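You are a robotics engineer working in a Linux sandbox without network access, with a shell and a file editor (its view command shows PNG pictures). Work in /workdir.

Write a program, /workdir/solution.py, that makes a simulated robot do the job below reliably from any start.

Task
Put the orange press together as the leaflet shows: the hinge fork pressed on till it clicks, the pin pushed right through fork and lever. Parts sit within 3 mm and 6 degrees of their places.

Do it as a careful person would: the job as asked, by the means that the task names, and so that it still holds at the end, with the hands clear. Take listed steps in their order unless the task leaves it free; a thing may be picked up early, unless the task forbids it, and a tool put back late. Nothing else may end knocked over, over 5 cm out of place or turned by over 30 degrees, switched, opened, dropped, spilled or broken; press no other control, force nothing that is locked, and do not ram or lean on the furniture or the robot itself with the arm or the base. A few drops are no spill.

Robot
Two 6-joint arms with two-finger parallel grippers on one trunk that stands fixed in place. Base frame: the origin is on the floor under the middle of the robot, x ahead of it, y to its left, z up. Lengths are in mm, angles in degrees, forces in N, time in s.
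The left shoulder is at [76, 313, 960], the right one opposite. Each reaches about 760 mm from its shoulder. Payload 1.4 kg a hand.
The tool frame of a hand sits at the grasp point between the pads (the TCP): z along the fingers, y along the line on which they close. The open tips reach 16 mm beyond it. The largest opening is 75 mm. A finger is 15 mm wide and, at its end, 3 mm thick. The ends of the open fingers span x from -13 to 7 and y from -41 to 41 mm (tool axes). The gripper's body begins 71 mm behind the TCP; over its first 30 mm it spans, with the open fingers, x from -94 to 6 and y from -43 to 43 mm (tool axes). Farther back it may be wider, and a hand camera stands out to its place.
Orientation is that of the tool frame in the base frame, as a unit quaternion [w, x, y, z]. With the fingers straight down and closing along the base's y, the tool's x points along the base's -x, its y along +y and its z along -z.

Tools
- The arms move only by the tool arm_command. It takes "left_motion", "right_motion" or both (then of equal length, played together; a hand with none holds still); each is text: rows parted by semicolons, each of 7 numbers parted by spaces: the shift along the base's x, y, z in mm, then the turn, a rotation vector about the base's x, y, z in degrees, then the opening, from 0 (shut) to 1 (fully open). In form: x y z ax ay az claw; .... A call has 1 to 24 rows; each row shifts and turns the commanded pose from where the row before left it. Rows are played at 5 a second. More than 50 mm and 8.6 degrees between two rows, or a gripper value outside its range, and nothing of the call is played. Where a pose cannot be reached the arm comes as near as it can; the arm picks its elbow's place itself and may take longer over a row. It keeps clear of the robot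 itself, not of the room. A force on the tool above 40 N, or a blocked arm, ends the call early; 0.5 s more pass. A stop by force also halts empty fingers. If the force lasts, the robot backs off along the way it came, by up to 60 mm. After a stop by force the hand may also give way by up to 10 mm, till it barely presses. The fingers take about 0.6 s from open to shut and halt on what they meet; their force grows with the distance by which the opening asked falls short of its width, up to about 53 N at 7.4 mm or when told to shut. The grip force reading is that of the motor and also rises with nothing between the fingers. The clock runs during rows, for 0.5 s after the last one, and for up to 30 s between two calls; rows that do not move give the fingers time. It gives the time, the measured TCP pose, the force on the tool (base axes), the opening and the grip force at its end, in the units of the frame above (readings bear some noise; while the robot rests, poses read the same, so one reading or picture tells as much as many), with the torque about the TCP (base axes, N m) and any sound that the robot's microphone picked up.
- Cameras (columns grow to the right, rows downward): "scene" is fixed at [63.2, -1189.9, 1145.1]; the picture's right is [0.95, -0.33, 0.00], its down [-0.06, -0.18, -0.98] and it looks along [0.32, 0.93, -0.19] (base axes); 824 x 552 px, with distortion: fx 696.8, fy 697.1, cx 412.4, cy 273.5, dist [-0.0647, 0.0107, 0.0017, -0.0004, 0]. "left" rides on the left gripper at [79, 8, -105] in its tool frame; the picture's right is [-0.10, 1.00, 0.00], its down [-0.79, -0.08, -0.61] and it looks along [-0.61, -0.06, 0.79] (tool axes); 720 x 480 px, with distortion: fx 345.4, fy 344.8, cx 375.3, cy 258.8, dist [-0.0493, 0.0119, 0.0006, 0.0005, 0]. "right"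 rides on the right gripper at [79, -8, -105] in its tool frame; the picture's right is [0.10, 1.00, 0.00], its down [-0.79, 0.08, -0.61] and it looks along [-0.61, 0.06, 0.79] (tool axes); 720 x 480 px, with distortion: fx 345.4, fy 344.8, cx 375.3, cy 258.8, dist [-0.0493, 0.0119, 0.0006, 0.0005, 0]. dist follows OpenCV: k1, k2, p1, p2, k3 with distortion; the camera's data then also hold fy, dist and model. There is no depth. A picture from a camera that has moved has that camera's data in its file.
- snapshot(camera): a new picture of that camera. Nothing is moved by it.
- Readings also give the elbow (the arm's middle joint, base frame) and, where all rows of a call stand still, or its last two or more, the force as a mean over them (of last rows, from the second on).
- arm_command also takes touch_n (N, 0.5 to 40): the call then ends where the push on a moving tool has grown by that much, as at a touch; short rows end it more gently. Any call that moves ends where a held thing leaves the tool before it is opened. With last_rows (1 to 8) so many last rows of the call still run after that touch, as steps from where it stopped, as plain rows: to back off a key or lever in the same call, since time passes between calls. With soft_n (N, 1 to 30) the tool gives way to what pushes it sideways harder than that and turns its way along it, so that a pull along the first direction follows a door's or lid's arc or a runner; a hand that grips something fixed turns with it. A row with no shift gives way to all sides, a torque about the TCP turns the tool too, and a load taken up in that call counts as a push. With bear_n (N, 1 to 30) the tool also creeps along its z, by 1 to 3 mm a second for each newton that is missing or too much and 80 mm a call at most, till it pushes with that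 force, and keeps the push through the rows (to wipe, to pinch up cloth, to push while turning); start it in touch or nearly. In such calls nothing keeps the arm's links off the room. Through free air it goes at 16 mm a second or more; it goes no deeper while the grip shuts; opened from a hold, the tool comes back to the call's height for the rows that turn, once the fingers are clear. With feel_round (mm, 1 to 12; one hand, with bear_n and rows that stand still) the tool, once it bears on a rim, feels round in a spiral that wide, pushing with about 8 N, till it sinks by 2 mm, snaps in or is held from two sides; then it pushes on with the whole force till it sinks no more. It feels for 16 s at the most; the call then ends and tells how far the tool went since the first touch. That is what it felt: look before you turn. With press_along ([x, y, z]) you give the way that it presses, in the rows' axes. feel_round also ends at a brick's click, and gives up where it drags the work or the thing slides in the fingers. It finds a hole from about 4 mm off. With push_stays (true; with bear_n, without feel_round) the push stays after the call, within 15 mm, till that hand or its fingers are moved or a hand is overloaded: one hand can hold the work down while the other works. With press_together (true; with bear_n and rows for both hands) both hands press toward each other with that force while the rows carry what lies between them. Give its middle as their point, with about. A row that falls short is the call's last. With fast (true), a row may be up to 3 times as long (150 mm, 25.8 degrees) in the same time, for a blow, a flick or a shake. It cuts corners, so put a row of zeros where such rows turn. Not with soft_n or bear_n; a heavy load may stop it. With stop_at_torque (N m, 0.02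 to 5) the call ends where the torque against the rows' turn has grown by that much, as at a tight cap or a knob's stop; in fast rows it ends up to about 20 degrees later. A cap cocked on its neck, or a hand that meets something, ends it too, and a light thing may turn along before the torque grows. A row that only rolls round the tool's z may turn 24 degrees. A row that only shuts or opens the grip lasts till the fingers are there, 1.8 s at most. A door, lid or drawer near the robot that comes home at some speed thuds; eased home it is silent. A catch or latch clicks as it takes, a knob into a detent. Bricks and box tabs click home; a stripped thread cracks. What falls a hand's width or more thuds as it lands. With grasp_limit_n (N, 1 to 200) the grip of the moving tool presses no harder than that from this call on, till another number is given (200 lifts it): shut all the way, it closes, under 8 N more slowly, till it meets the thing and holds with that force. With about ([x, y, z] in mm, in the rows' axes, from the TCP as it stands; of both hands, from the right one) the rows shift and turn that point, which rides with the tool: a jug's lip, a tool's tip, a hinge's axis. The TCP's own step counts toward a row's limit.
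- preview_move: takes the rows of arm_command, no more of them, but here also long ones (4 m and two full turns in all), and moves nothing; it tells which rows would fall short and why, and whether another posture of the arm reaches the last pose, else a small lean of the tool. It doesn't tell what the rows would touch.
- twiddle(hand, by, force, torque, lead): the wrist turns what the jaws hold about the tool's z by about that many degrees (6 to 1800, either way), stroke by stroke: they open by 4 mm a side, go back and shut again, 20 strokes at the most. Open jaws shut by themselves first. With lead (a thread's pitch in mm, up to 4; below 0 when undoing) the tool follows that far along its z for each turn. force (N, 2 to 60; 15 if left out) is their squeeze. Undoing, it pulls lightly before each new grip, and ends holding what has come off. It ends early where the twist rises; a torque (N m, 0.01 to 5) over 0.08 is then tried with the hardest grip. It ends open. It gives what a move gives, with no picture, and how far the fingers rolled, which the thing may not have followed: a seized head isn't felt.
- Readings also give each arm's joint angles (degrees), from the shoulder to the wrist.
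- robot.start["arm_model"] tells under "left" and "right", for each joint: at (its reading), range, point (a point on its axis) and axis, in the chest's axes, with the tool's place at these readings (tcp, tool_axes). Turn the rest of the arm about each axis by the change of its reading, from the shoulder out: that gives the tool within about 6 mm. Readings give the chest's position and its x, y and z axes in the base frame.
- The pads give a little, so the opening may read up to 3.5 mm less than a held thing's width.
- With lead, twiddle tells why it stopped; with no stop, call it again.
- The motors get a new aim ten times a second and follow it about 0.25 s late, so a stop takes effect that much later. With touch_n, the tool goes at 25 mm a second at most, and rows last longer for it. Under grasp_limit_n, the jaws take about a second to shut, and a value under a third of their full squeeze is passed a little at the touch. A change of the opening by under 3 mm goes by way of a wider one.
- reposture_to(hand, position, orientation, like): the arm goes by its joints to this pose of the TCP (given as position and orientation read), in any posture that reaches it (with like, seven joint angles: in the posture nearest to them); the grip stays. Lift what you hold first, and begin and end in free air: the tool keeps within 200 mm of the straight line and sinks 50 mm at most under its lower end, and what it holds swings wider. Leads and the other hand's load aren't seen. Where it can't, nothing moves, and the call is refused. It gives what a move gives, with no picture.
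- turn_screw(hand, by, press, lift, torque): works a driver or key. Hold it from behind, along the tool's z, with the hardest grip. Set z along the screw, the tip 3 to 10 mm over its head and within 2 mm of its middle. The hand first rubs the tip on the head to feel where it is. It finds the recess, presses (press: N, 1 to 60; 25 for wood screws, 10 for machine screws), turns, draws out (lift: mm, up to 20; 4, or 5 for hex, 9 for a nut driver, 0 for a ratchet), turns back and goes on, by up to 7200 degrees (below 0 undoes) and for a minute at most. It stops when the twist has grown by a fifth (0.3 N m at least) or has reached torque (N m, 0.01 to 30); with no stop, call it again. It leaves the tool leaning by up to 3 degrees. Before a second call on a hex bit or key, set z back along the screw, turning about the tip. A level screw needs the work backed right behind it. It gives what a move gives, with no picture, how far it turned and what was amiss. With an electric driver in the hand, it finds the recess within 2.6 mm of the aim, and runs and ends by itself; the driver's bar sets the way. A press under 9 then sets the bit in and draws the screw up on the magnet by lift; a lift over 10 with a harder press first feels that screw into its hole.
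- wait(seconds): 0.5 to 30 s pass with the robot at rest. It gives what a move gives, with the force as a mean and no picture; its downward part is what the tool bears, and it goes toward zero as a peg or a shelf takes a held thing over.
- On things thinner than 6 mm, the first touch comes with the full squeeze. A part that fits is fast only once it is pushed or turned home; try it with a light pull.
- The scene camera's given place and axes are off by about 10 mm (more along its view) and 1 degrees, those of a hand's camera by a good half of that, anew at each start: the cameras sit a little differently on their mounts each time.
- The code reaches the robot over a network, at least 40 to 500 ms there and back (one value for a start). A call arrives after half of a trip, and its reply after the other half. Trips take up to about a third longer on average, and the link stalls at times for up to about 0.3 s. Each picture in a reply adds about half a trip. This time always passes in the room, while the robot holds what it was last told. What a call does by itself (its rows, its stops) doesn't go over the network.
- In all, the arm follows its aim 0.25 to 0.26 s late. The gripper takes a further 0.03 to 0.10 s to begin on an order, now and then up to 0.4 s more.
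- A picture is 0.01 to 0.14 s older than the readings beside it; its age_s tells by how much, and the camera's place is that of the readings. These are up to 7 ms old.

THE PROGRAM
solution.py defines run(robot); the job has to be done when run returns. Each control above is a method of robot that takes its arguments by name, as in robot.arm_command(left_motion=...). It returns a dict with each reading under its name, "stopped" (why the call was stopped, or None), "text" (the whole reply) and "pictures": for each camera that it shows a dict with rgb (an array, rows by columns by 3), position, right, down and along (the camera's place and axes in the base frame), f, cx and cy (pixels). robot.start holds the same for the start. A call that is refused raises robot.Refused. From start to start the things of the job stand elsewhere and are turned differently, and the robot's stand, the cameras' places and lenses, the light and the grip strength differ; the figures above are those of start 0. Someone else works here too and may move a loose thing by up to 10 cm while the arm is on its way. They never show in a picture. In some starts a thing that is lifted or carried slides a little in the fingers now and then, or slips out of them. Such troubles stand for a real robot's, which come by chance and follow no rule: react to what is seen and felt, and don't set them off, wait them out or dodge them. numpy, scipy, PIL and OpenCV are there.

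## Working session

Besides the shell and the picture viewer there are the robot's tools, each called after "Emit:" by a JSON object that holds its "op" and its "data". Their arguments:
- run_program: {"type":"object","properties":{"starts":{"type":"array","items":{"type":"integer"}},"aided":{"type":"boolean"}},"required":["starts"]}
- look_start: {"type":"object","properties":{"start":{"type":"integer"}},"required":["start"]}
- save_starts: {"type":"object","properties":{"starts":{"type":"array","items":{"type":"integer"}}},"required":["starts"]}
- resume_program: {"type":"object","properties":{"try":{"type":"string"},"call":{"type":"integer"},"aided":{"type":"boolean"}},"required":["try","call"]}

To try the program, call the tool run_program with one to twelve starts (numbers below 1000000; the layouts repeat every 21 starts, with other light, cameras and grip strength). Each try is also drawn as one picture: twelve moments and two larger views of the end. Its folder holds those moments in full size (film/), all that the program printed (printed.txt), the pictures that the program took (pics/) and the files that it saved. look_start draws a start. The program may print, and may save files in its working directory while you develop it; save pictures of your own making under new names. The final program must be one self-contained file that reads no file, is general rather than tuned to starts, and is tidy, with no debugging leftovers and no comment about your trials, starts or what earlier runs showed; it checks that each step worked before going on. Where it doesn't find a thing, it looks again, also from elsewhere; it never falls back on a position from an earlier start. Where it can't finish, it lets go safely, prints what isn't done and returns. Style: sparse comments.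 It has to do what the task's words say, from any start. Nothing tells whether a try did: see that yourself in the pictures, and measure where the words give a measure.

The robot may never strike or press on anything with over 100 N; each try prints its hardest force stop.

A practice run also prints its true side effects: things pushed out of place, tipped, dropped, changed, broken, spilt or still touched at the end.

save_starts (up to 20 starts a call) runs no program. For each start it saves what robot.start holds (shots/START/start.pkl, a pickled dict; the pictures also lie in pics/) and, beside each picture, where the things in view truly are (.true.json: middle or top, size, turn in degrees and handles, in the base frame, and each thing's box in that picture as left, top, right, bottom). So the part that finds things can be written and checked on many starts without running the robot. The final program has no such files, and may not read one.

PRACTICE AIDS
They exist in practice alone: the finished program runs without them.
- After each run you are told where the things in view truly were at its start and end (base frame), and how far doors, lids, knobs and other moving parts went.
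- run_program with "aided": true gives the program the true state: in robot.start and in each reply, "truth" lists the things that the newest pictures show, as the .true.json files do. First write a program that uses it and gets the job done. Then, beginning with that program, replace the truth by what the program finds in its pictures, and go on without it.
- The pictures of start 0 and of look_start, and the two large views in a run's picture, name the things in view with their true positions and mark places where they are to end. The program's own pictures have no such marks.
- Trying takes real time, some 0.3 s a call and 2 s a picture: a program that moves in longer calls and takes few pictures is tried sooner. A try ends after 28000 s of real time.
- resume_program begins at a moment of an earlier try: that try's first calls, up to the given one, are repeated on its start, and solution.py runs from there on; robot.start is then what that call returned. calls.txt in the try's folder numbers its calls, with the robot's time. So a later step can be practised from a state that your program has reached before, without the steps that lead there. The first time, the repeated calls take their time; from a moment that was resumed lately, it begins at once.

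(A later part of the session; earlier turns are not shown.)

```bash
cd /workdir/dev; cat src/d_vision.py src/e_arm.py
```

```text
# ---------------------------------------------------------------- pictures

def ramp(x, low, high):
    return np.clip((x - low) / (high - low), 0, 1)


def sample(image, uv, border=cv2.BORDER_REPLICATE):
    return cv2.remap(image, uv.astype(np.float32), None, cv2.INTER_LINEAR, borderMode=border).astype(np.float32)


def packed(shares):
    return (np.clip(shares, 0, 1) * 255).astype(np.uint8)


def share(image, uv, border=cv2.BORDER_REPLICATE):
    return sample(image, uv, border) / 255


class Body:
    def __init__(self, shape, T, rest=np.eye(4), rims_only=False):
        self.shape, self.T, self.rest, self.rims_only = shape, T, rest, rims_only


class View:
    """A picture with the pose T of its camera and the fingers that stand in it."""

    def __init__(self, picture, T, white=np.ones(3), hand=None):
        self.picture, self.rgb, self.T, self.white, self.hand = picture, picture['rgb'], T, white, hand
        self.f = np.array([picture['f'], picture.get('fy', picture['f'])])
        self.c = np.array([picture['cx'], picture['cy']])
        self.dist = np.array(picture.get('dist', np.zeros(5)), float)
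        self.size = np.array(self.rgb.shape[1::-1])

    def pixel(self, P):
        """Pixels of points given in the camera's frame."""
        xy = np.clip(P[..., :2] / np.maximum(P[..., 2:], 1e-3), -2, 2)
        k1, k2, p1, p2 = self.dist[:4]
        x, y, r = xy[..., 0], xy[..., 1], dot(xy, xy)
        skewed = np.stack([2 * p1 * x * y + p2 * (r + 2 * x * x), p1 * (r + 2 * y * y) + 2 * p2 * x * y], -1)
        return (xy * (1 + k1 * r + k2 * r * r)[..., None] + skewed) * self.f + self.c

    def project(self, P):
        return self.pixel(apply(inv(self.T), P))

    def rays(self, uv):
        K = np.array([[self.f[0], 0, self.c[0]], [0, self.f[1], self.c[1]], [0, 0, 1]])
        xy = cv2.undistortPoints(np.array(uv, float).reshape(-1, 1, 2), K, self.dist)[:, 0]
        return np.c_[xy, np.ones(len(xy))]

    def onto(self, uv, z):
        d = self.rays(uv) @ self.T[:3, :3].T
        return self.T[:3, 3] + d * (z - self.T[2, 3]) / np.minimum(d[:, 2:], -1e-3)

    def inside(self, uv, margin=3):
        return ((uv >= margin) & (uv < self.size - 1 - margin)).all(-1)

    def occluders(self, bodies):
        return list(bodies) + ([Body(self.hand.shape, self.T @ self.hand.T)] if self.hand else [])

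    def cover(self, bodies, margin=2):
        """The pixels that these bodies or the hand take up."""
        mask = np.zeros(self.rgb.shape[:2], np.uint8)
        for body in self.occluders(bodies):
            M, s = inv(self.T) @ body.T, body.shape
            V = apply(M, s.V)
            faces = s.F[(s.N @ inv(M)[:3, 3] > s.level) & (V[s.F, 2] > 5).all(1)]
            for corners in np.rint(self.pixel(V)).astype(np.int32)[faces]:
                cv2.fillConvexPoly(mask, corners, 255)
        return cv2.dilate(mask, np.ones((2 * margin + 1,) * 2, np.uint8))

    @cached_property
    def image(self):
        return cv2.GaussianBlur(np.ascontiguousarray(self.rgb, np.uint8), (0, 0), .6)

    @cached_property
    def classes(self):
        """For each pixel, how much it looks like each of the parts' colours."""
        r, g, b = np.moveaxis(self.image / self.white.astype(np.float32) + 2, -1, 0)
        bright = np.percentile(r[::8, ::8], 80)
        hue = (g - b) / np.maximum(r - b, 1)
        orange = ramp(g / r, .8, .66) * ramp(hue, .56, .44)
        gold = ramp(b / r, .56, .42) * ramp(hue, .48, .58)
        grey = ramp(b / r, .82, .95)
        black = ramp(r, .62 * bright, .42 * bright) * np.maximum(ramp(b / r, .6, .8), ramp(r, 45, 25) * ramp(g / r, .6, .75))
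        return packed(np.stack([orange, black, gold, grey], -1))

    @cached_property
    def masks(self):
        return cv2.split(self.classes)

    @cached_property
    def light(self):
        return packed(ramp(self.image[..., 0] / np.percentile(self.image[::8, ::8, 0], 80), .4, .55))

    @cached_property
    def wood(self):
        return np.minimum(self.light, 255 - np.maximum(self.masks[ORANGE - 1], self.masks[GREY - 1] * (self.image.max(2) < 245)))

    @cached_property
    def ridges(self):
        """Edge strength, from 0 to 1, across each of 8 directions."""
        image = np.sqrt(self.image + np.float32(8))
        gx, gy = cv2.Scharr(image, -1, 1, 0) / 32, cv2.Scharr(image, -1, 0, 1) / 32
        xx, xy, yy = dot(gx, gx), dot(gx, gy), dot(gy, gy)
        strength = np.sqrt(xx + yy)
        strength *= strength / (strength + .3) / (cv2.dilate(strength, np.ones((3, 3))) + 1e-3)
        angle = np.arctan2(2 * xy, xx - yy)
        layers = [packed(strength * np.maximum(np.cos(angle - k * np.pi / 4), 0) ** 2) for k in range(8)]
        return [cv2.GaussianBlur(cv2.dilate(layer, np.ones((3, 3))), (0, 0), 1.2) for layer in layers]


def cast(view, bodies, rays):
    """Depth, body index and face of the first hit along rays in the camera's frame."""
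    depth, who, face = np.full(len(rays), 1e6), np.full(len(rays), -1), np.zeros(len(rays), int)
    for k, body in enumerate(bodies):
        s, M = body.shape, inv(view.T) @ body.T
        c = apply(M, s.middle)
        near = np.flatnonzero(norm(cross(unit(rays), c), axis=1) < s.radius)
        front = np.flatnonzero(s.N @ inv(M)[:3, 3] - s.level > .01)
        if not len(near) or not len(front):
            continue
        tri = apply(M, s.V)[s.F[front]]
        if (tri[..., 2] > 1).all():
            xy, span = tri[..., :2] / tri[..., 2:], rays[near, :2]
            keep = ((xy.max(1) > span.min(0)) & (xy.min(1) < span.max(0))).all(1)
            tri, front = tri[keep], front[keep]
        if not len(front):
            continue
        planes = cross(tri[:, [1, 2, 0]], tri[:, [2, 0, 1]])
        planes = (planes / dot(planes[:, 0], tri[:, 0])[:, None, None]).transpose(1, 2, 0)
        a, b, c = rays[near].astype(np.float32) @ planes.astype(np.float32)
        closeness = (a + b + c) * (np.minimum(np.minimum(a, b), c) >= 0)
        best = closeness.argmax(1)
        d = 1 / np.maximum(closeness[np.arange(len(near)), best], 1e-6)
        hit = d < depth[near] - 1e-2
        depth[near[hit]], who[near[hit]], face[near[hit]] = d[hit], k, front[best[hit]]
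    return depth, who, face


class Outline:
    """Points on the edges of a body that a view can see, with the colours on both sides."""

    def __init__(self, view, body, others=(), step=3.5, most=400, margin=3):
        self.view, self.body = view, body
        s, M = body.shape, inv(view.T) @ body.T
        eye = inv(M)[:3, 3]
        facing = (s.N @ eye > s.level)[s.sides]
        rim = (facing[:, 0] != facing[:, 1]) & s.convex
        V = apply(M, s.V)
        e = np.flatnonzero((rim | facing.all(1) & s.crease) & (V[s.E][..., 2] > 20).all(1))
        length = norm(np.diff(view.pixel(V)[s.E[e]], axis=1)[:, 0], axis=1)
        at = np.arange(.5, length.sum(), max(step, length.sum() / most / 1.5))
        k = np.searchsorted(np.cumsum(length), at)
        e, t = e[k], ((np.cumsum(length)[k] - at) / length[k])[:, None]
        P = s.V[s.E[e, 0]] * t + s.V[s.E[e, 1]] * (1 - t)
        n1, n2 = s.N[s.sides[e]].transpose(1, 0, 2)
        out = unit(cross(s.along[e], P - eye))
        out *= np.sign(dot(out, n1 + n2))[:, None]
        round_off = np.where(rim[e, None], out, unit(n1 + n2)) - (n1 + n2) / np.maximum(1 + dot(n1, n2), .5)[:, None]
        C = apply(M, P)
        keep = view.inside(view.pixel(C), margin)
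        e, t, P, C, out, round_off = [a[keep] for a in (e, t, P, C, out, round_off)]
        aside = out @ M[:3, :3].T * (2.5 * C[:, 2:] / view.f[0])
        probes = np.vstack([C, C - aside, C + aside, C - 2.5 * aside, C + 2.5 * aside])
        bodies = [body] + [b for b in view.occluders(others) if b is not body]
        depth, who, face = [a.reshape(5, -1) for a in cast(view, bodies, probes / probes[:, 2:])]
        keep = (depth[0] > C[:, 2] - .7) & ~((who > 0) & (depth < C[:, 2] - 4))[1:].any(0)
        colour, normal = np.zeros(who.shape, int), np.zeros(who.shape + (3,))
        for k, b in enumerate(bodies):
            colour[who == k], normal[who == k] = b.shape.colour[face[who == k]], b.shape.N[face[who == k]] @ b.T[:3, :3].T
        alike = (colour[1] == colour[2]) & (dot(normal[1], normal[2]) > .93) & (np.abs(depth[1] - depth[2]) < 12)
        keep &= ~alike & (who[1] == 0) & (rim[e] | (who[2] == 0)) & (colour[1] != OTHER)
        if body.rims_only:
            keep &= who[2] != 0
        self.edge, self.t, self.rim = e[keep], t[keep], rim[e[keep]]
        self.P, self.out = (P + round_off * s.bevel[e, None])[keep], out[keep]
        self.inner, self.outer = colour[1, keep], colour[2, keep]
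        self.blur = (s.bevel[e] * view.f[0] / C[:, 2] * np.where(rim[e], .1, .6))[keep]

    def place(self):
        """Camera-frame points, their pixels, and the pixel directions across their edges."""
        M = inv(self.view.T) @ self.body.T
        C = apply(M, self.P)
        uv = self.view.pixel(C)
        along = unit(self.view.pixel(C + self.body.shape.along[self.edge] @ M[:3, :3].T * .1) - uv)
        across = along[:, ::-1] * [1, -1]
        return C, uv, across * np.sign(dot(across, self.view.pixel(C + self.out @ M[:3, :3].T * .1) - uv))[:, None]

    def rate(self, uv):
        """How well the picture bears out each row of pixel places for these points."""
        across, weight = self.place()[2], np.where(self.rim, 1., .5)
        sector = np.rint(np.arctan2(across[:, 1], across[:, 0]) * 8 / np.pi).astype(int) % 8
        looks = [(self.view.ridges[k], sector == k, 0, 1) for k in range(8)]
        for colour in set(self.inner) & set(PAINTED):
            mask, own = self.view.masks[colour - 1], self.inner == colour
            looks += [(mask, own, -3, .5), (mask, own & (self.outer != colour), 3, -.5)]
        return sum((gain * share(image, uv[:, pick] + aside * across[pick], cv2.BORDER_CONSTANT) @ weight[pick]
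                    for image, pick, aside, gain in looks if pick.any()), np.zeros(len(uv)))

    def match(self, reach):
        """Looks across each edge point for the picture's edge, up to reach pixels away."""
        _, uv, across = self.place()
        if not len(uv):
            self.target, self.across, self.weight = uv, across, np.zeros(0)
            return
        s = np.arange(-np.ceil(reach) - 3, np.ceil(reach) + 3.1, .5)
        line = uv[:, None] + across[:, None] * s[:, None]
        along = across[:, None, ::-1] * [1, -1]
        profile = sum(sample(self.view.image, line + along * k) for k in (-1.2, 0, 1.2)) / 3
        change = profile[:, 7:-5] - profile[:, 5:-7]
        slope = norm(change, axis=-1) + 1.5 * norm(change - dot(change, unit(profile[:, 6:-6]))[..., None] * unit(profile[:, 6:-6]), axis=-1)
        rows = np.arange(len(uv))
        classes = np.dstack([np.zeros(line.shape[:2]), share(self.view.classes, line)])
        own = classes[rows, :, np.minimum(self.inner, GREY)]
        painted = np.isin(self.inner, PAINTED)[:, None]
        agree = np.where(painted, .1 + own[:, 2:-10], 1) * np.where(painted & (self.inner != self.outer)[:, None], 1.3 - own[:, 10:-2], 1)
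        contrast = slope / (slope + 3 + .06 * norm(profile[:, 6:-6], axis=-1))
        s = s[6:-6]
        peak = np.zeros(slope.shape, bool)
        peak[:, 1:-1] = (slope[:, 1:-1] > slope[:, :-2]) & (slope[:, 1:-1] >= slope[:, 2:])
        k = np.clip((peak * contrast * agree * np.exp(-(s / reach) ** 2)).argmax(1), 1, len(s) - 2)
        a, b, c = slope[rows, k - 1], slope[rows, k], slope[rows, k + 1]
        offset = s[k] + .25 * np.clip((a - c) / np.minimum(a - 2 * b + c, -1e-6), -1, 1)
        self.target, self.across = uv + across * offset[:, None], across
        self.weight = peak[rows, k] * ramp(contrast[rows, k], .1, .55) * np.minimum(agree[rows, k], 1)

    def misses(self):
        return dot(self.view.pixel(apply(inv(self.view.T) @ self.body.T, self.P)) - self.target, self.across)

    def support(self):
        """The share of the edge points that lie on edges in the picture."""
        return np.mean(self.weight * np.exp(-(self.misses() / (1.5 + self.blur)) ** 2)) if len(self.P) else 0.

    def slopes(self):
        """How the misses change with a nudge of the body and with one of the camera."""
        W = apply(self.body.T, self.P)
        C = apply(inv(self.view.T), W)
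        g = np.c_[self.across * self.view.f / C[:, 2:], -dot(self.across * self.view.f, C[:, :2]) / C[:, 2] ** 2]
        g = g @ self.view.T[:3, :3].T
        return np.c_[g, cross(W - self.body.T[:3, 3], g)], -np.c_[g, cross(W - self.view.T[:3, 3], g)]


class Tie:
    """A prior: the frame `at` of b lies at T in the frame `on` of a (or in the room), to within mm and degrees."""

    def __init__(self, b, mm, degrees, a=None, T=None, at=np.eye(4), on=np.eye(4)):
        self.a, self.b, self.at, self.on = a or Body(None, np.eye(4)), b, at, on
        self.T = inv(self.a.T @ on) @ b.T @ at if T is None else T
        self.W = np.diag(1 / np.r_[np.ones(3) * mm, np.ones(3) * np.radians(degrees)])

    def terms(self):
        A, B = self.a.T @ self.on, self.b.T @ self.at
        slopes = []
        for sign, owner in ((1, self.b), (-1, self.a)):
            lever = np.eye(6)
            lever[:3, 3:] = -skew(B[:3, 3] - owner.T[:3, 3])
            slopes.append((owner, sign * self.W @ np.kron(np.eye(2), A[:3, :3].T) @ lever))
        return self.W @ gap(self.T, inv(A) @ B), slopes


def fit(pairs, ties, others=(), reaches=(8, 5, 3, 2, 2)):
    """Moves the tied views and bodies until, in each pair, the body's edges lie on those in the picture."""
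    free = list({id(t.b): t.b for t in ties}.values())
    at = {id(v): slice(6 * k, 6 * k + 6) for k, v in enumerate(free)}
    for n, reach in enumerate(reaches):
        if n % 2 == 0 and (n == 0 or n < len(reaches) - 1):
            outlines = [Outline(v, b, others) for v, b in pairs]
        for o in outlines:
            o.match(reach)
        for _ in range(3):
            terms = [t.terms() for t in ties]
            for o in outlines:
                miss, scale = o.misses(), np.hypot(np.where(o.rim, 1., 1.5), o.blur)
                w = (np.sqrt(o.weight / (1 + (miss / ((.45 * reach - .4) * scale)) ** 2) ** 2) / scale / max(1, reach / 2))[:, None]
                terms.append((w[:, 0] * miss, list(zip((o.body, o.view), (w * J for J in o.slopes())))))
            H, g = 1e-9 * np.eye(6 * len(free)), np.zeros(6 * len(free))
            for miss, slopes in terms:
                slopes = [(at[id(v)], J) for v, J in slopes if id(v) in at]
                for i, A in slopes:
                    g[i] += A.T @ miss
                    for j, B in slopes:
                        H[i, j] += A.T @ B
            step = -np.linalg.solve(H, g)
            for v in free:
                v.T = nudge(v.T, step[at[id(v)]])
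    return outlines, np.linalg.inv(H)


def slide(outlines, reach, pull=.15):
    """The pixel shift that best lays the outlines of one view on its picture, and its score."""
    d = np.arange(-reach, reach + 1, 2.)
    shifts = np.stack(np.meshgrid(d, d), -1).reshape(-1, 2)
    score = sum(o.rate(o.place()[1] + shifts[:, None]) for o in outlines) * (1 - pull * norm(shifts, axis=1) / reach)
    return shifts[score.argmax()], score.max() / max(sum(len(o.P) for o in outlines), 30)


def register(view, bodies, reach, others=(), spins=(0,), mm=15, degrees=4):
    """Moves the camera so that bodies of known place fall on their pictures. Returns outlines and covariance."""
    start, best = view.T, []
    for spin in spins:
        view.T = start @ pose(rot(Z, spin))
        outlines = [Outline(view, b, [*bodies, *others], step=5, most=120, margin=-reach / 2) for b in bodies]
        pixels, score = slide(outlines, reach)
        middle = view.project(apply(bodies[0].T, bodies[0].shape.middle))
        seen, meant = unit(view.rays([middle + pixels, middle]))
        best.append((score, view.T @ pose(rotv(cross(seen, meant)))))
    view.T = max(best, key=lambda b: b[0])[1]
    reaches = (12, 8, 6, 4, 3, 2, 2) if reach > 15 else (6, 4, 3, 2, 2)
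    return fit([(view, b) for b in bodies], [Tie(view, mm, degrees, T=start)], [*bodies, *others], reaches)


def support(outlines, least=40):
    counts = [len(o.P) for o in outlines]
    return np.dot(counts, [o.support() for o in outlines]) / max(sum(counts), least)


# ---------------------------------------------------------------- arms

class Dropped(Exception):
    pass


class Arm:
    """One arm. 'Read' poses and joints are the motors'; all others are corrected by what the camera has seen."""

    # Joint offsets, sag of four joints per metre of lever, shoulder shift, tool nudge.
    PRIOR = np.r_[np.zeros(6), np.radians([0, 0, 8, 0]), np.zeros(9)]
    SPREAD = np.r_[np.radians([1.2, 1.2, 1.2, 2.5, 2.5, 2.5, 1.5, 1.5, 5, 4]), [1.] * 3, [.8] * 3, np.radians([.3] * 3)]

    def __init__(self, robot, side):
        self.robot, self.side, self.sign = robot, side, 1 if side == 'left' else -1
        start = robot.start
        model = start['arm_model'][side]
        live = [k for k, axis in enumerate(model['axis']) if any(axis)]
        chest = pose(rigid(np.transpose(start['chest axes'])), start['chest position'])
        self.home, self.range = np.radians(model['at'])[live], np.radians(model['range'])[live]
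        self.point, self.axis = apply(chest, model['point'])[live], unit(np.array(model['axis'])[live] @ chest[:3, :3].T)
        self.flange = chest @ pose(rigid(np.transpose(model['tool_axes'])), model['tcp'])
        self.wrist = self.point[4] + self.axis[4] * (self.axis[4] @ (self.point[5] - self.point[4]))
        self.errors, self.bias, self.sightings = self.PRIOR.copy(), np.eye(4), []
        self.load, self.hold, self.pinch, self.parked, self.heard = None, None, 0., False, ''
        self.note(start)
        self.command, self.opening = self.read.copy(), 75.
        picture = start['pictures'][side]
        self.mount = self.drawn_mount = inv(self.read) @ camera_pose(picture)
        fingers = picture['rgb'][-50:].reshape(-1, 3).astype(float)
        white = np.median(fingers[fingers.sum(1) < np.percentile(fingers.sum(1), 70)], 0)
        self.white = (white + 1) / (white[0] + 1)

    def chain(self, q):
        """Tool poses, joint points and joint axes for rows of joint angles."""
        q = np.atleast_2d(q)
        R, t, points, axes = np.tile(np.eye(3), (len(q), 1, 1)), np.zeros((len(q), 3)), [], []
        for p, a, angle in zip(self.point, self.axis, (q - self.home).T):
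            points.append(R @ p + t)
            axes.append(R @ a)
            K, angle = skew(a), angle[:, None, None]
            R = R @ (np.eye(3) + np.sin(angle) * K + (1 - np.cos(angle)) * (K @ K))
            t = points[-1] - R @ p
        T = np.tile(np.eye(4), (len(q), 1, 1))
        T[:, :3, :3], T[:, :3, 3] = R, t
        return T @ self.flange, np.stack(points, 1), np.stack(axes, 1)

    def solve(self, T):
        """Joint angles, elbow up, for tool poses; NaN where they are too far."""
        T = np.reshape(T, (-1, 4, 4))
        P, A, n = self.point, self.axis, self.axis[1]
        x0, z0 = self.flange[:3, 0], self.flange[:3, 2]
        wrist = T[:, :3, :3] @ apply(inv(self.flange), self.wrist) + T[:, :3, 3]
        swing = angle_about(A[0], self.wrist - P[0], wrist - P[0])
        wrist, x, z = [turned(v, A[0], -swing) for v in (wrist - P[0], T[:, :3, 0], T[:, :3, 2])]
        pitch = angle_about(n, z0, z)
        span = wrist + P[0] - turned(self.wrist - P[3], n, pitch) - P[1]
        upper, fore = P[2] - P[1], P[3] - P[2]
        bend = (dot(span, span) - upper @ upper - fore @ fore) / (2 * norm(upper) * norm(fore))
        elbow = np.arccos(np.where(np.abs(bend) < 1, bend, np.nan)) - angle_about(n, upper, fore)
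        shoulder = angle_about(n, upper + turned(fore, n, elbow), span)
        x, z = turned(x, n, -pitch), turned(z, n, -pitch)
        yaw = angle_about(A[4], z0, z)
        roll = angle_about(A[5], x0, turned(x, A[4], -yaw))
        q = self.home + np.c_[swing, shoulder, elbow, pitch - shoulder - elbow, yaw, roll]
        middle = self.range.mean(1)
        return (q - middle + np.pi) % (2 * np.pi) - np.pi + middle

    def slack(self, q):
        """Degrees left to the nearest joint limit or to a stretched elbow."""
        room = np.degrees(np.minimum(q - self.range[:, 0], self.range[:, 1] - q))
        return np.nan_to_num((room - [0, 0, 24, 0, 12, 0]).min(-1), nan=-90)

    def offsets(self, q, errors):
        T, points, axes = self.chain(q)
        hand = T[:, :3, :3] @ [-44, 0, -120] + T[:, :3, 3]
        lever = dot(axes, cross(hand[:, None] - points, -Z)) / 1000
        return errors[:6] + lever * np.r_[0, errors[6:10], 0]

    def tools(self, q, errors=None):
        """Where the tool is at these read joint angles."""
        e = self.errors if errors is None else errors
        return shift(e[10:13]) @ self.chain(q + self.offsets(q, e))[0] @ nudge(np.eye(4), e[13:]) @ self.bias

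    def joints(self, T):
        """The read joint angles that bring the tool to these poses."""
        e = self.errors
        q = self.solve(shift(-e[10:13]) @ T @ inv(nudge(np.eye(4), e[13:]) @ self.bias))
        return q - self.offsets(q - e[:6], e)

    @property
    def q(self):
        return self.solve(self.read)[0]

    @property
    def tool(self):
        return self.tools(self.q)[0]

    @property
    def aimed(self):
        return self.tools(self.solve(self.command))[0]

    def note(self, reply):
        quaternion = np.roll(reply[self.side + '_orientation'], -1)
        self.read = pose(Rotation.from_quat(quaternion).as_matrix(), reply[self.side + '_position'])
        self.width, self.force = reply[self.side + '_gripper_width'], np.array(reply[self.side + '_wrist_force'])
        self.reply = reply
        if self.load is not None:
            self.load.T = self.tool @ self.hold

    def play(self, Q, rest=1, **options):
        """Commands these read joint angles, a row each. Returns why the arm stopped early, if it did."""
        poses = [self.command]
        for T in self.chain(Q)[0] if len(Q) else []:
            last, d = poses[-1], gap(poses[-1], T)
            n = int(max(norm(d[:3]) / 48, np.degrees(norm(d[3:])) / 8.4)) + 1
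            poses += [nudge(last, d * (k + 1) / n) for k in range(n)]
        poses += poses[-1:] * rest
        rows = [gap(A, B) * np.r_[1, 1, 1, np.degrees([1, 1, 1])] for A, B in zip(poses, poses[1:])]
        for k in range(0, len(rows), 24):
            text = ';'.join(' '.join('%.3f' % v for v in (*row, self.opening / 75)) for row in rows[k:k + 24])
            self.note(self.robot.arm_command(**{self.side + '_motion': text}, **options))
            stopped = self.reply['stopped']
            self.command = self.read.copy() if stopped else poses[min(k + 24, len(rows))]
            self.heard += str(self.reply.get('heard', ''))
            if self.load is not None and self.width < .3 * self.pinch:
                raise Dropped
            if stopped:
                return stopped

    def steer(self, T, step=12., rest=1, **options):
        """Commands a straight line to the tool pose T."""
        start = self.aimed
        n = int(max(apart(start, T)[0] / step, apart(start, T)[1] / 4)) + 1
        Q = self.joints(np.array([nudge(start, gap(start, T) * (k + 1) / n) for k in range(n)]))
        return 'out of reach' if self.slack(Q).min() < -3 else self.play(Q, rest, **options)

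    def settle(self, T, within=1., tries=3, way=None):
        """Brings the tool to T by the readings and returns the miss. With a way, each try ends in a run-up along it,
        so that the joints' friction does not bend a move that goes on that way."""
        def miss():
            d = gap(self.tool, T)
            return norm(d[:3] - (0 if way is None else .7 * way * (d[:3] @ way))) + .3 * np.degrees(norm(d[3:]))

        goal = self.joints(T)[0]
        back = np.zeros((1, 6)) if way is None else np.outer([1, 1, .5, 0], self.joints(shifted(T, -12 * way))[0] - goal)
        if not np.isfinite(back + goal).all():
            return np.inf
        if apart(self.tool, T)[0] > 4:
            self.steer(T) if way is None else self.play(goal + back)
        for _ in range(tries):
            error = goal - self.q
            if miss() < within or np.abs(error).max() > .1:
                break
            self.play(self.solve(self.command)[0] + .8 * error + back)
        return miss()

    def grip(self, opening, rows=2, **options):
        self.opening = float(np.clip(opening, 0, 75))
        return self.play([], rows, **options)

    def look(self):
        picture = self.robot.snapshot(camera=self.side)['pictures'][self.side]
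        self.read = camera_pose(picture) @ inv(self.drawn_mount)
        view = View(picture, self.tool @ self.mount, self.white, Body(self.fingers, inv(self.mount)))
        view.arm, view.q, self.view = self, self.q, view
        if self.load is not None:
            self.load.T = self.tool @ self.hold
        return view

    def imagine(self, T):
        """The view that the camera would have from the pose T."""
        return View(self.view.picture, T, hand=Body(self.fingers, inv(self.mount)))

    @property
    def fingers(self):
        return hand_shape(self.side, round(self.width))

    def trust(self, view):
        """Takes the camera pose that a fit gave the view as the truth near this posture."""
        self.bias = self.bias @ inv(self.tools(view.q)[0]) @ view.T @ inv(self.mount)

    def find_mount(self, views):
        """Places the camera on the hand by the outlines of the fingers."""
        hands = [Body(v.hand.shape, np.eye(4), rims_only=True) for v in views]
        for v in views:
            v.T, v.hand = self.drawn_mount, None
        d = np.arange(-16.5, 17, 1.5)
        shifts = np.stack(np.meshgrid(d, d, d), -1).reshape(-1, 3)
        outlines = [Outline(v, hand, step=8) for v, hand in zip(views, hands)]
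        score = sum(o.rate(o.view.project(o.P - shifts[:, None])) for o in outlines)
        for v in views:
            v.T = shift(shifts[score.argmax()]) @ v.T
        ties = [Tie(views[0], 6, .5, T=self.drawn_mount)] + [Tie(v, .02, .01, views[0]) for v in views[1:]]
        fit(list(zip(views, hands)), ties)
        self.mount = views[0].T
        for v, hand in zip(views, hands):
            v.T, v.hand = self.tools(v.q)[0] @ self.mount, Body(hand.shape, inv(self.mount))

    def spheres(self, q, width, load=np.zeros((0, 3))):
        """Centres and radii that fill the hand, its load and the forearm, for rows of joint angles."""
        T, (_, _, elbow, pitch, yaw, _) = self.tools(q), self.chain(q + self.errors[:6])[1].transpose(1, 0, 2)
        local, radii = hand_spheres(self.side, round(width))
        limb = [elbow + (pitch - elbow) * t for t in np.linspace(0, 1, 7)] + [(pitch + yaw) / 2, yaw]
        hand = np.r_[load, local] @ T[:, :3, :3].transpose(0, 2, 1) + T[:, None, :3, 3]
        return np.concatenate([hand, np.stack(limb, 1)], 1), np.r_[np.zeros(len(load)), radii, [40] * 6, 46, 44, 52]

    def skin(self, q):
        """Points on the surface of the whole arm."""
        centres, radii = self.spheres(q[None], self.width)
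        _, shoulder, elbow = self.chain(q)[1][0, :3]
        centres, radii = np.r_[centres[0], np.linspace(shoulder, elbow, 7)], np.r_[radii, [45] * 7]
        ball = unit(np.random.default_rng(0).normal(size=(60, 3)))
        return np.r_[centres, (centres[radii > 0, None] + ball * radii[radii > 0, None, None]).reshape(-1, 3)]


def camera_pose(picture):
    return pose(rigid(np.c_[picture['right'], picture['down'], picture['along']]), picture['position'])


def sighting(view, outlines, base):
    """What a fitted view says about its camera: joint angles, pose in the base's frame, and a weight matrix."""
    J = np.vstack([o.slopes()[1] * np.sqrt(o.weight)[:, None] for o in outlines])
    spread = np.linalg.inv(J.T @ J / 2 + 1e-4 * np.eye(6)) + np.diag(np.r_[[.7] * 3, np.radians([.2] * 3)] ** 2)
    return view.q, inv(base.T) @ view.T, np.linalg.cholesky(np.linalg.inv(spread)).T


def calibrate(arms, base):
    """Finds the arms' errors and the place of the base from their sightings of it."""
    arms = [arm for arm in arms if arm.sightings]
    data = [[np.array(column) for column in zip(*arm.sightings)] for arm in arms]

    def unpack(x):
        return nudge(base.T, np.r_[x[:2], 0, 0, 0, x[2] / 100]), Arm.PRIOR + Arm.SPREAD * x[3:].reshape(len(arms), -1)

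    def residuals(x):
        T, errors = unpack(x)
        out = [x[3:]]
        for arm, e, (q, seen, W) in zip(arms, errors, data):
            A, B = T @ seen, arm.tools(q, e) @ arm.mount
            miss = dot(W, np.c_[B[:, :3, 3] - A[:, :3, 3], logr(B[:, :3, :3] @ A[:, :3, :3].transpose(0, 2, 1))][:, None])
            out.append((miss / (1 + dot(miss, miss)[:, None] / 40) ** .25).ravel())
        return np.concatenate(out)

    for arm in arms:
        arm.bias = np.eye(4)
    x = np.concatenate([np.zeros(3)] + [(arm.errors - Arm.PRIOR) / Arm.SPREAD for arm in arms])
    base.T, errors = unpack(least_squares(residuals, x, max_nfev=10, ftol=1e-3).x)
    for arm, e in zip(arms, errors):
        arm.errors = e
```

```bash
cd /workdir/dev; cat src/f_plan.py src/g_find.py src/h_room.py
```

```text
# ---------------------------------------------------------------- planning

TABLE = 740.
WAYS = (0., .8, 3.)


class Space:
    """How far an arm and its load keep from obstacle points, the table and the robot's stand."""

    def __init__(self, arm, points, load=np.zeros((0, 3)), floor=TABLE):
        self.arm, self.tree, self.load, self.floor = arm, cKDTree(points), load, floor

    def clearance(self, q, width):
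        """For each row of joint angles, up to 40 mm."""
        centres, radii = self.arm.spheres(q, width, self.load)
        x, y, z = np.moveaxis(centres, -1, 0)
        stand = np.hypot(np.maximum(x - 150, 0), np.maximum(z - 872, 0))
        shoulder = np.hypot(np.maximum(np.hypot(x - 60, np.abs(y) - 300) - 65, 0), np.maximum(z - 1010, 0))
        room = np.minimum.reduce([stand, shoulder, z - self.floor + 1])
        for pick, bound in ((radii == 0, 43), (radii > 0, 95)):
            room[:, pick] = np.minimum(room[:, pick], self.tree.query(centres[:, pick], eps=.1, distance_upper_bound=bound)[0] - 2.5)
        return np.minimum((room - radii).min(1), 40)

    def escape(self, q, width, margin):
        """Joint angles along a short straight way from a tight place into free air."""
        T, here = self.arm.tools(q[None])[0], self.clearance(q[None], width)[0]
        best, inward = (here, q[None]), unit((self.arm.point[0] - T[:3, 3]) * [1, 1, 0])
        for way in (Z, Z - T[:3, 2], -T[:3, 2], Z + inward, Z + T[:3, 0], inward, T[:3, 0]) if here < margin else ():
            Q = self.arm.joints(np.array([shifted(T, unit(way) * d) for d in np.arange(0, 130, 9.)]))
            Q = Q[np.minimum.accumulate(self.arm.slack(Q)) > min(1, self.arm.slack(q) - 1)]
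            if len(Q):
                room = self.clearance(Q, width)
                room = np.minimum(room, margin) * (np.minimum.accumulate(room) > min(here - 1.5, 5)) - .05 * np.arange(len(Q))
                best = max(best, (room.max(), Q[:room.argmax() + 1]), key=lambda b: b[0])
        return best[1]

    def path(self, start, end, width, margin=24):
        """Joint angles along a clear way between two postures, or None."""
        def trace(*corners):
            return np.vstack([np.linspace(a, b, int(np.abs(b - a).max() / .04) + 2)[1:] for a, b in zip(corners, corners[1:])])

        def clear(Q):
            return all(self.clearance(Q[k::6], width).min() >= need for k in (2, 5, 0, 3, 1, 4) if k < len(Q))

        if not np.isfinite(end).all():
            return None
        need = min(*self.clearance(np.array([start, end]), width), margin) - 2
        if np.abs(end - start).max() < .25 and clear(trace(start, end)):
            return trace(start, end)
        out, back = self.escape(start, width, margin), self.escape(end, width, margin)[::-1]
        start, end = out[-1], back[0]
        need = max(min(*self.clearance(np.array([start, end]), width), margin) - 4, 4)
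        rng, n = np.random.default_rng(0), 300
        detour = rng.uniform(0, 1, (n, 1)) * rng.normal([0, -.45, .15, .15, 0, 0], [.15, .3, .35, .35, .15, .1], (n, 6))
        detour[0] = 0
        vias = start + np.sort(rng.choice([0, .1, .3, .5, .7, .9, 1], (n, 2)))[..., None] * (end - start) + detour[:, None]
        vias = vias[self.arm.slack(vias).min(1) > min(2, *self.arm.slack(np.array([start, end]))) - .1]
        corners = np.concatenate([np.tile(start, (len(vias), 1, 1)), vias, np.tile(end, (len(vias), 1, 1))], 1)
        for k in np.argsort(norm(np.diff(corners, axis=1) * [1.5, 1.5, 1.5, 1, 1, .5], axis=2).sum(1)):
            if self.clearance(vias[k], width).min() > need and clear(trace(*corners[k])):
                return np.vstack([out, out[-1:], trace(*corners[k]), back[:1], back])


def backed(T, way, distance):
    """Tool poses drawn back: upward, and the more against the fingers the greater way is."""
    T = np.array(T)
    T[..., :3, 3] += distance * unit(Z - way * T[..., :3, 2])
    return T


def strain(arm, *poses):
    """A cost for each tool pose that grows toward the arm's limits; its followers in poses count too."""
    slack = np.min([arm.slack(arm.joints(T)) for T in poses], 0)
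    return np.where(slack > 3, np.maximum(20 - slack, 0) / 8, np.inf)


def viewpoints(arm, target, near, far, n=700, seed=0):
    """Postures that put the target in the half of the picture above the fingers; with their camera poses."""
    rng = np.random.default_rng(seed)
    to = np.asarray(target) - arm.point[0]
    heading = np.degrees(np.arctan2(to[1], to[0]))
    angles = np.c_[heading + rng.uniform(-100, 100, n), -rng.uniform(-25, 60, n), rng.uniform(-70, 70, n)]
    R = Rotation.from_euler('ZYZ', angles, degrees=True).as_matrix() @ aim(0)
    ray = R @ arm.mount[:3, :3] @ unit(np.c_[rng.uniform(-.35, .35, n), rng.uniform(-.34, -.26, n), np.ones(n)])[..., None]
    T = np.tile(np.eye(4), (n, 1, 1))
    T[:, :3, :3], T[:, :3, 3] = R, target - rng.uniform(near, far, (n, 1)) * ray[..., 0] - R @ arm.mount[:3, 3]
    q = arm.joints(T)
    good = arm.slack(q) > 6
    return q[good], T[good] @ arm.mount


class Leg:
    """One carry: which arm takes which grasp, and where to."""

    def __init__(self, arm, grasp, origin, way_in, target, way_out, final):
        self.arm, self.grasp, self.final = arm, grasp, final
        self.origin, self.way_in, self.target, self.way_out = origin, way_in, target, way_out


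def plan_leg(arms, part, now, goals, axis, spots, obstacles, handicap):
    """The first carry on the cheapest way of a part from its pose now to a goal.
    spots yields lists of poses on the table, which are drawn on while there is no good way without them."""
    G = np.array([g.T for g in part.grasps])
    tips = np.array([[(x, y * (g.open / 2 + 3), 16, 1) for x in (-5.5, 7.1) for y in (-1, 1)] for g in part.grasps])
    barred = np.array([not g.firm for g in part.grasps])
    tree, skin = cKDTree(obstacles), part.shape.cloud(3)
    spaces = [Space(arm, obstacles) for arm in arms]
    stations, ways = [now] + goals, {}

    def costs(poses, at_goal):
        T = np.array(poses)[:, None] @ G
        lowest = dot(T[:, :, None, 2], tips).min(2)
        good = (T[..., 2, 2] < -.25) & (lowest > TABLE - 1.5) & ~(barred & at_goal)
        T, rows = T[good], np.full((len(arms), *good.shape), np.inf, np.float32)
        more = [shifted(T, -axis * (part.travel + 10))] if at_goal else []
        for row, arm in zip(rows, arms) if len(T) else ():
            row[good] = strain(arm, T, backed(T, .8, 50), *more) + 2 * (1 + T[:, 2, 2]) + np.maximum(T[:, 2, 2] + .6, 0) * 6
        return np.hstack(rows)

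    def check(station, column):
        """The best way to come or go at a station, and what its tightness costs."""
        arm, space, grasp = arms[column // len(G)], spaces[column // len(G)], part.grasps[column % len(G)]
        T, at_goal = stations[station] @ grasp.T, 0 < station <= len(goals)
        own = Space(arm, apply(stations[station], skin))
        if station > len(goals) and tree.query(apply(stations[station], part.shape.cloud(12)))[0].min() < 25:
            C[station] = np.inf
            return 0, np.inf
        room = [40]
        if at_goal:
            q = arm.joints(np.array([shifted(T, -axis * d) for d in np.linspace(3, part.travel + 10, 6)]))
            room.append(space.clearance(q, grasp.width).min())
        options = []
        for way in WAYS:
            q = arm.joints(np.array([backed(T, way, d) for d in (5, 14, 25, 40, 55)]))
            if arm.slack(q).min() > 2:
                width = grasp.width + 10 if station else grasp.open
                least = min(*room, space.clearance(q, width).min(), own.clearance(q, grasp.open).min() + 2)
                options.append((max(8 - least, 0) / 3 + way / 10 if least > 1.5 else np.inf, way))
        return min(options, default=(np.inf, 0))[::-1]

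    own_cost = np.concatenate([np.array([g.cost for g in part.grasps]) + handicap(arm) for arm in arms]).astype(np.float32)
    C = np.vstack([costs([now], False), costs(goals, True)])
    first, stop, bearable = 1 + len(goals), 5, 7
    for _ in range(1500):
        route, best = cheapest_route(C, own_cost, first, stop)
        more = next(spots, None) if best > bearable and C[0].min() < np.inf else None
        if more is not None:
            for k in range(0, len(more), 60):
                poses = np.array(more[k:k + 60])
                C = np.vstack([C, costs(poses, False) + norm(poses[:, :3, 3] - now[:3, 3], axis=1)[:, None].astype(np.float32) / 400])
            stations, bearable = stations + more, 40
            continue
        if best == np.inf:
            return None
        fresh = [cell for cell in route if cell not in ways]
        if not fresh:
            (_, column), (station, _) = route[:2]
            leg = Leg(arms[column // len(G)], part.grasps[column % len(G)], now, ways[route[0]], stations[station], ways[route[1]], station < first)
            leg.cost, leg.hops = best, len(route) // 2  # dev
            return leg
        for cell in fresh:
            ways[cell], extra = check(*cell)
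            C[cell] += extra
        for cell in ways:
            C[cell] -= .02


def cheapest_route(C, own_cost, first, stop):
    """C holds the cost of each hold (column) at the start (row 0), at goals and, from row first on, at spots."""
    onward, tables = C[1:first].min(0) + own_cost, [(C[1:first].argmin(0) + 1, None)]
    totals = [C[0] + onward]
    for _ in range(2 if len(C) > first else 0):
        leave = C[first:] + onward
        through = C[first:] + leave.min(1)[:, None]
        onward = through.min(0) + own_cost + stop
        tables.append((through.argmin(0) + first, leave.argmin(1)))
        totals.append(C[0] + onward)
    hops, column = np.unravel_index(np.argmin(totals), np.shape(totals))
    route, station = [], 0
    for target, next_column in tables[hops::-1]:
        route += [(station, column), (target[column], column)]
        station = target[column]
        column = column if next_column is None else next_column[station - first]
    return route, np.min(totals)


# ---------------------------------------------------------------- finding things on the table

CELL = 5.
GRID = np.stack(np.meshgrid(np.arange(150, 900, CELL), np.arange(-560, 560, CELL), indexing='ij'), -1)


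def table_layers(views, images, others, height, margin=2):
    """Images of each view laid out on the table's grid and averaged, and how many views show each cell."""
    total, count = 0, 0
    for view in views:
        C = apply(inv(view.T), np.dstack([GRID, np.full(GRID.shape[:2], TABLE + height)]))
        uv = view.pixel(C)
        shown = ((C[..., 2] > 40) * view.inside(uv) * (1 - share(view.cover(others, margin), uv)))
        total, count = total + np.array([share(image, uv) * shown for image in images(view)]), count + shown
    return total / (count + .01), count


def seeds(part, rest, views, others, centre, radius, count):
    """Places where the views agree on a patch of the part's colour and size with wood round it."""
    def blur(layer, mm):
        return cv2.GaussianBlur(layer * weight, (0, 0), mm / CELL) / (cv2.GaussianBlur(weight, (0, 0), mm / CELL) + .15)

    height = apply(rest, part.anchor)[2]
    (colour, wood), seen = table_layers(views, lambda v: (v.masks[part.colour - 1], v.wood), others, height)
    weight = seen / (seen + .25 * len(views) ** .5)
    score = (blur(colour, part.size / 3.5) - blur(colour, part.size)) * ramp(blur(wood, part.size + 15), .1, .45)
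    score *= norm(GRID - centre[:2], axis=2) < radius
    found = []
    while len(found) < count and score.max() > .06:
        found.append(GRID.reshape(-1, 2)[score.argmax()])
        score *= norm(GRID - found[-1], axis=2) > max(part.size * .7, 22)
    return [np.r_[p, TABLE + height] for p in found]


def steady(body, slop=1.):
    """Ties a loose body to lying on the table as body.rest has it or, without a rest, to where it is."""
    if body.rest is None:
        return Tie(body, 8 * slop, 8 * slop)
    flat = pose(rot(Z, heading(body.T @ inv(body.rest))) @ body.rest[:3, :3], (*body.T[:2, 3], TABLE + body.rest[2, 3]))
    degrees = slop * (.7 if np.abs(body.rest[2, :3]).max() > .999 or body.shape.radius < 35 else 3)
    middle = shift(body.shape.middle)
    return Tie(body, (25, 25, 1.5 * slop), (degrees, degrees, 25), T=flat @ middle, at=middle)


def clarity(view, point, radius, others, by_size=True):
    """How large and how freely a ball round the point shows in a view."""
    ball = unit(np.random.default_rng(0).normal(size=(40, 3))) * radius * [.7, .7, .3] + point
    C = apply(inv(view.T), ball)
    free = (C[:, 2] > 40) & view.inside(view.pixel(C)) & (cast(view, view.occluders(others), C / C[:, 2:])[0] > C[:, 2])
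    return free.mean() ** 3 * (300 / norm(point - view.T[:3, 3])) ** by_size


def hunt(part, rest, seed, view, others, slop=1.):
    """Fits of the part, lying as rest, near a seed point in one view: (support, body), the best first."""
    def placed(yaw, at):
        return Body(part.shape, pose(rot(Z, yaw), at) @ shift(-apply(rest, part.anchor)) @ rest, rest)

    def trial(yaw, at, reach):
        outline = Outline(view, placed(yaw, at), others, step=4, most=90)
        pixels, score = slide([outline], reach) if len(outline.P) > 10 else (0, 0)
        return score * len(outline.P) ** .3, yaw, view.onto(view.project(at) + pixels, at[2])[0]

    span = 360 / part.turns(rest)
    reach = 16 if slop < 2 and rest is part.rests[0] else 26
    step = span / np.ceil(span / min(900 / part.shape.radius, 15)) if span > 20 else span
    trials = sorted((trial(yaw, seed, reach) for yaw in np.arange(0, span - 1, step)), key=lambda t: -t[0])
    fits, tried = [], []
    for _, yaw, at in trials:
        if len(fits) < 3 and all(abs((yaw - other + span / 2) % span - span / 2) > 1.5 * step for other in tried):
            tried.append(yaw)
            _, yaw, at = max((trial(yaw + d * step, at, 8) for d in (np.arange(-2, 3) / 4 if span > 20 else [0])), key=lambda t: t[0])
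            body = placed(yaw, at)
            reaches = (12, 8, 6, 4, 3, 2, 2) if slop > 2 else (7, 4, 3, 2, 2)
            fits.append((support(fit([(view, body)], [steady(body, slop)], others, reaches)[0]), body))
    return sorted(fits, key=lambda t: -t[0])


def find(part, views, others, centre=np.zeros(3), radius=2000, rests=None, slop=1., enough=.62):
    """The best fit of a part on the table in these views: its support and its body."""
    best, rests = (0, None), rests or part.rests
    places = [seeds(part, rest, views, others, centre, radius, 5 if len(rests) == 1 else 3) for rest in rests]
    for rank in range(5):
        for rest, seed in [(rest, found[rank]) for rest, found in zip(rests, places) if rank < len(found)]:
            clear = np.array([clarity(v, seed, part.shape.radius, others) for v in views])
            ranked = [views[k] for k in np.argsort(-clear)[:3] if clear[k] > .25 * clear.max()]
            for score, body in hunt(part, rest, seed, ranked[0], others, slop)[:2] if ranked else []:
                if len(ranked) > 1 and score > .25:
                    score = joint_fit(body, ranked, others)
                best = max(best, (score, body), key=lambda t: t[0])
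        if best[0] > enough:
            break
    return best


def joint_fit(body, views, others):
    """Fits a body on the table to several views, whose cameras may give a little. Returns the support."""
    poses = [v.T for v in views]
    ties = [steady(body)] + [Tie(v, 1., .25) for v in views]
    outlines, _ = fit([(v, body) for v in views], ties, others, (7, 4, 3, 2, 2))
    score = support(outlines)
    for v, T in zip(views, poses):
        v.T = T
    return score


# ---------------------------------------------------------------- the room

class Stuck(Exception):
    pass


class Room:
    """What is known of the bench, and how the arms move over it."""

    def __init__(self, robot):
        self.arms, self.kit = [Arm(robot, side) for side in ('left', 'right')], make_kit()
        self.base, self.leaflet, self.parts = None, None, {}
        self.floor, self.clutter, self.bare = TABLE + 150, np.array([[2000., 0, 0]]), np.zeros(GRID.shape[:2], bool)
        self.rng = np.random.default_rng(0)

    def other(self, arm):
        return self.arms[arm is self.arms[0]]

    def bodies(self, *but):
        return [b for b in (self.base, self.leaflet, *self.parts.values()) if b is not None and b not in but]

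    def obstacles(self, *but):
        points = [self.clutter] + [apply(b.T, b.shape.cloud(4 + 6 * (b is self.leaflet))) for b in self.bodies(*but)]
        if self.base is not None and self.leaflet is None:
            points += [apply(self.base.T @ shift(x, 100, 0), leaflet_shape().cloud(15)) for x in (-200, 80)]
        return np.vstack(points)

    def space(self, arm):
        points = np.r_[self.obstacles(arm.load), self.other(arm).skin(self.other(arm).q)]
        if arm.load is None:
            return Space(arm, points, floor=self.floor)
        return Space(arm, points, apply(arm.hold, arm.load.shape.cloud(8)), self.floor)

    def move(self, arm, q, rest=2):
        """Takes the arm to a posture by a clear way, sending the other arm aside if need be. False if there is none."""
        arm.bias = np.eye(4)
        other, width = self.other(arm), max(arm.width, arm.opening)
        way = self.space(arm).path(arm.q, q, width)
        if way is None and other.load is None and other.parked is False and self.park(other):
            way = self.space(arm).path(arm.q, q, width)
        if way is None:
            log('no way', arm.side, np.degrees(q))  # dev
            return False
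        arm.parked = False
        stopped = arm.play(np.r_[way[1:-1:2], [q]], rest)
        if stopped or apart(arm.read, arm.command)[0] > 20:
            log('move fell short', arm.side, stopped, apart(arm.read, arm.command))  # dev
            arm.command = arm.read.copy()
            return False
        return True

    def park(self, arm):
        if not arm.parked:
            arm.parked = None
            arm.parked = self.move(arm, arm.joints(pose(aim(0, 10), (300, arm.sign * 430, 985)))[0], 0)
        return arm.parked

    def look_at(self, arm, target, radius, near, far, merit=lambda q: 0, ignore=()):
        """A view of a place from where it shows freely, or None."""
        q, cameras = viewpoints(arm, target, near, far, seed=self.rng.integers(1 << 30))
        if not len(q):
            return None
        space, others = self.space(arm), self.bodies(*ignore)
        score = merit(q) - .25 * norm(q - arm.q, axis=1) + 1.5 * np.minimum(-cameras[:, 2, 2], .7)
        picks = [k for k in np.argsort(-score)[:60] if space.clearance(q[k:k + 1], arm.width)[0] > 30][:12]
        for k in sorted(picks, key=lambda k: -score[k] - 3 * clarity(arm.imagine(cameras[k]), target, radius, others, False))[:3]:
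            if self.move(arm, q[k]):
                return arm.look()

    def survey(self):
        views = []
        for arm in self.arms:
            views += self.first_sight(arm)
            for _ in range(5):
                seen = np.array([s[0] for s in arm.sightings])
                view = self.look_at(arm, apply(self.base.T, (-50, 0, 50)), 110, 270, 400, ignore=[self.base],
                                    merit=lambda q: 1.5 * np.minimum(norm((q[:, None] - seen) * [1, 1, 1, 1, 1, .6], axis=2).min(1), 1.5))
                if view is not None:
                    views.append(view)
                    self.sight_base(view, 50 if len(seen) < 3 else 24)
            for x, y in ((620, 270), (340, 230)):
                views.append(self.look_at(arm, np.array([x, arm.sign * y, TABLE]), 130, 300, 400))
            self.park(arm)
        views = [v for v in views if v is not None]
        for view in views:
            view.T = view.arm.tools(view.q)[0] @ view.arm.mount
        mark('survey', (self, views))  # dev
        self.find_leaflet(views)
        self.find_parts(views)
        self.map_table(views)
        self.floor = TABLE

    def first_sight(self, arm):
        """Places the camera on the hand, and looks round until it has seen the base."""
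        views = []
        for x, y, yaw, tilt in ((340, 170, -25, 20), (350, 60, -40, 25), (340, 200, -10, 10), (330, 220, 10, 25), (330, 50, -60, 10)):
            if not self.move(arm, arm.joints(pose(aim(arm.sign * yaw, tilt), (x, arm.sign * y, 980)))[0]):
                continue
            views.append(arm.look())
            if len(views) == 1:
                arm.grip(0, 4)
                arm.find_mount(views + [arm.look()])
                arm.grip(75, 4)
            score, body = find(BASE, views[-1:], [], slop=5)
            if score > .6:
                if self.base is None:
                    self.base = Body(BASE.shape, pose(rot(Z, np.degrees(angle_about(Z, X, body.T[:3, 0]))), (*body.T[:2, 3], TABLE)))
                views[-1].T = self.base.T @ inv(body.T) @ views[-1].T
                self.floor = TABLE + 85
                if self.sight_base(views[-1], 8):
                    return views
        raise Stuck('the base of the press was not found')

    def sight_base(self, view, reach):
        outlines, _ = register(view, [self.base], reach, spins=(-3, 0, 3) if reach > 30 else (0,))
        if support(outlines, 150) > .6:
            view.arm.sightings.append(sighting(view, outlines, self.base))
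            calibrate(self.arms, self.base)
            return True

    def find_leaflet(self, views):
        """The leaflet stands somewhere behind the base."""
        offsets = np.stack(np.meshgrid(np.arange(-180, 181, 5.), np.arange(-50, 61, 4.), 0), -1).reshape(-1, 3) @ self.base.T[:3, :3].T
        best = []
        for yaw in np.arange(-8, 9, 2):
            body = Body(leaflet_shape(), self.base.T @ pose(rot(Z, yaw), (-62, 125, 0)), rims_only=True)
            score = sum(o.rate(o.view.project(apply(body.T, o.P) + offsets[:, None]))
                        for o in (Outline(v, body, [self.base], step=15, most=50, margin=-100) for v in views) if len(o.P))
            best.append((np.max(score), shifted(body.T, offsets[np.argmax(score)])))
        body.T = max(best, key=lambda b: b[0])[1]
        if joint_fit(body, views, [self.base]) > .4:
            self.leaflet = body

    def find_parts(self, views):
        for name in ('lever', 'ring', 'funnel', 'strainer', 'sleeve', 'fork', 'pin'):
            score, body = find(self.kit[name], views, self.bodies(), rests=self.kit[name].rests[:1])
            log('found', name, '%.2f' % score, body and apply(body.T, body.shape.middle))  # dev
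            if score > .5:
                self.parts[name] = body

    def map_table(self, views):
        """Marks bare wood, where parts may be set down, and the things that are no part of the job."""
        (wood, clay), _ = table_layers(views, lambda v: (v.wood, np.minimum(v.light, v.masks[ORANGE - 1])), self.bodies(), 0, 5)
        under = cKDTree(np.vstack([apply(b.T, b.shape.cloud(8))[:, :2] for b in self.parts.values()] or [[0, 0]])).query(GRID)[0] < 25
        self.bare = (wood > .5) | under
        clay = cv2.morphologyEx(((clay > .6) & ~under).astype(np.uint8), cv2.MORPH_OPEN, np.ones((2, 2))) > 0
        self.clutter = np.vstack([self.clutter] + [level(GRID[clay], TABLE + z) for z in (12, 30)])
```

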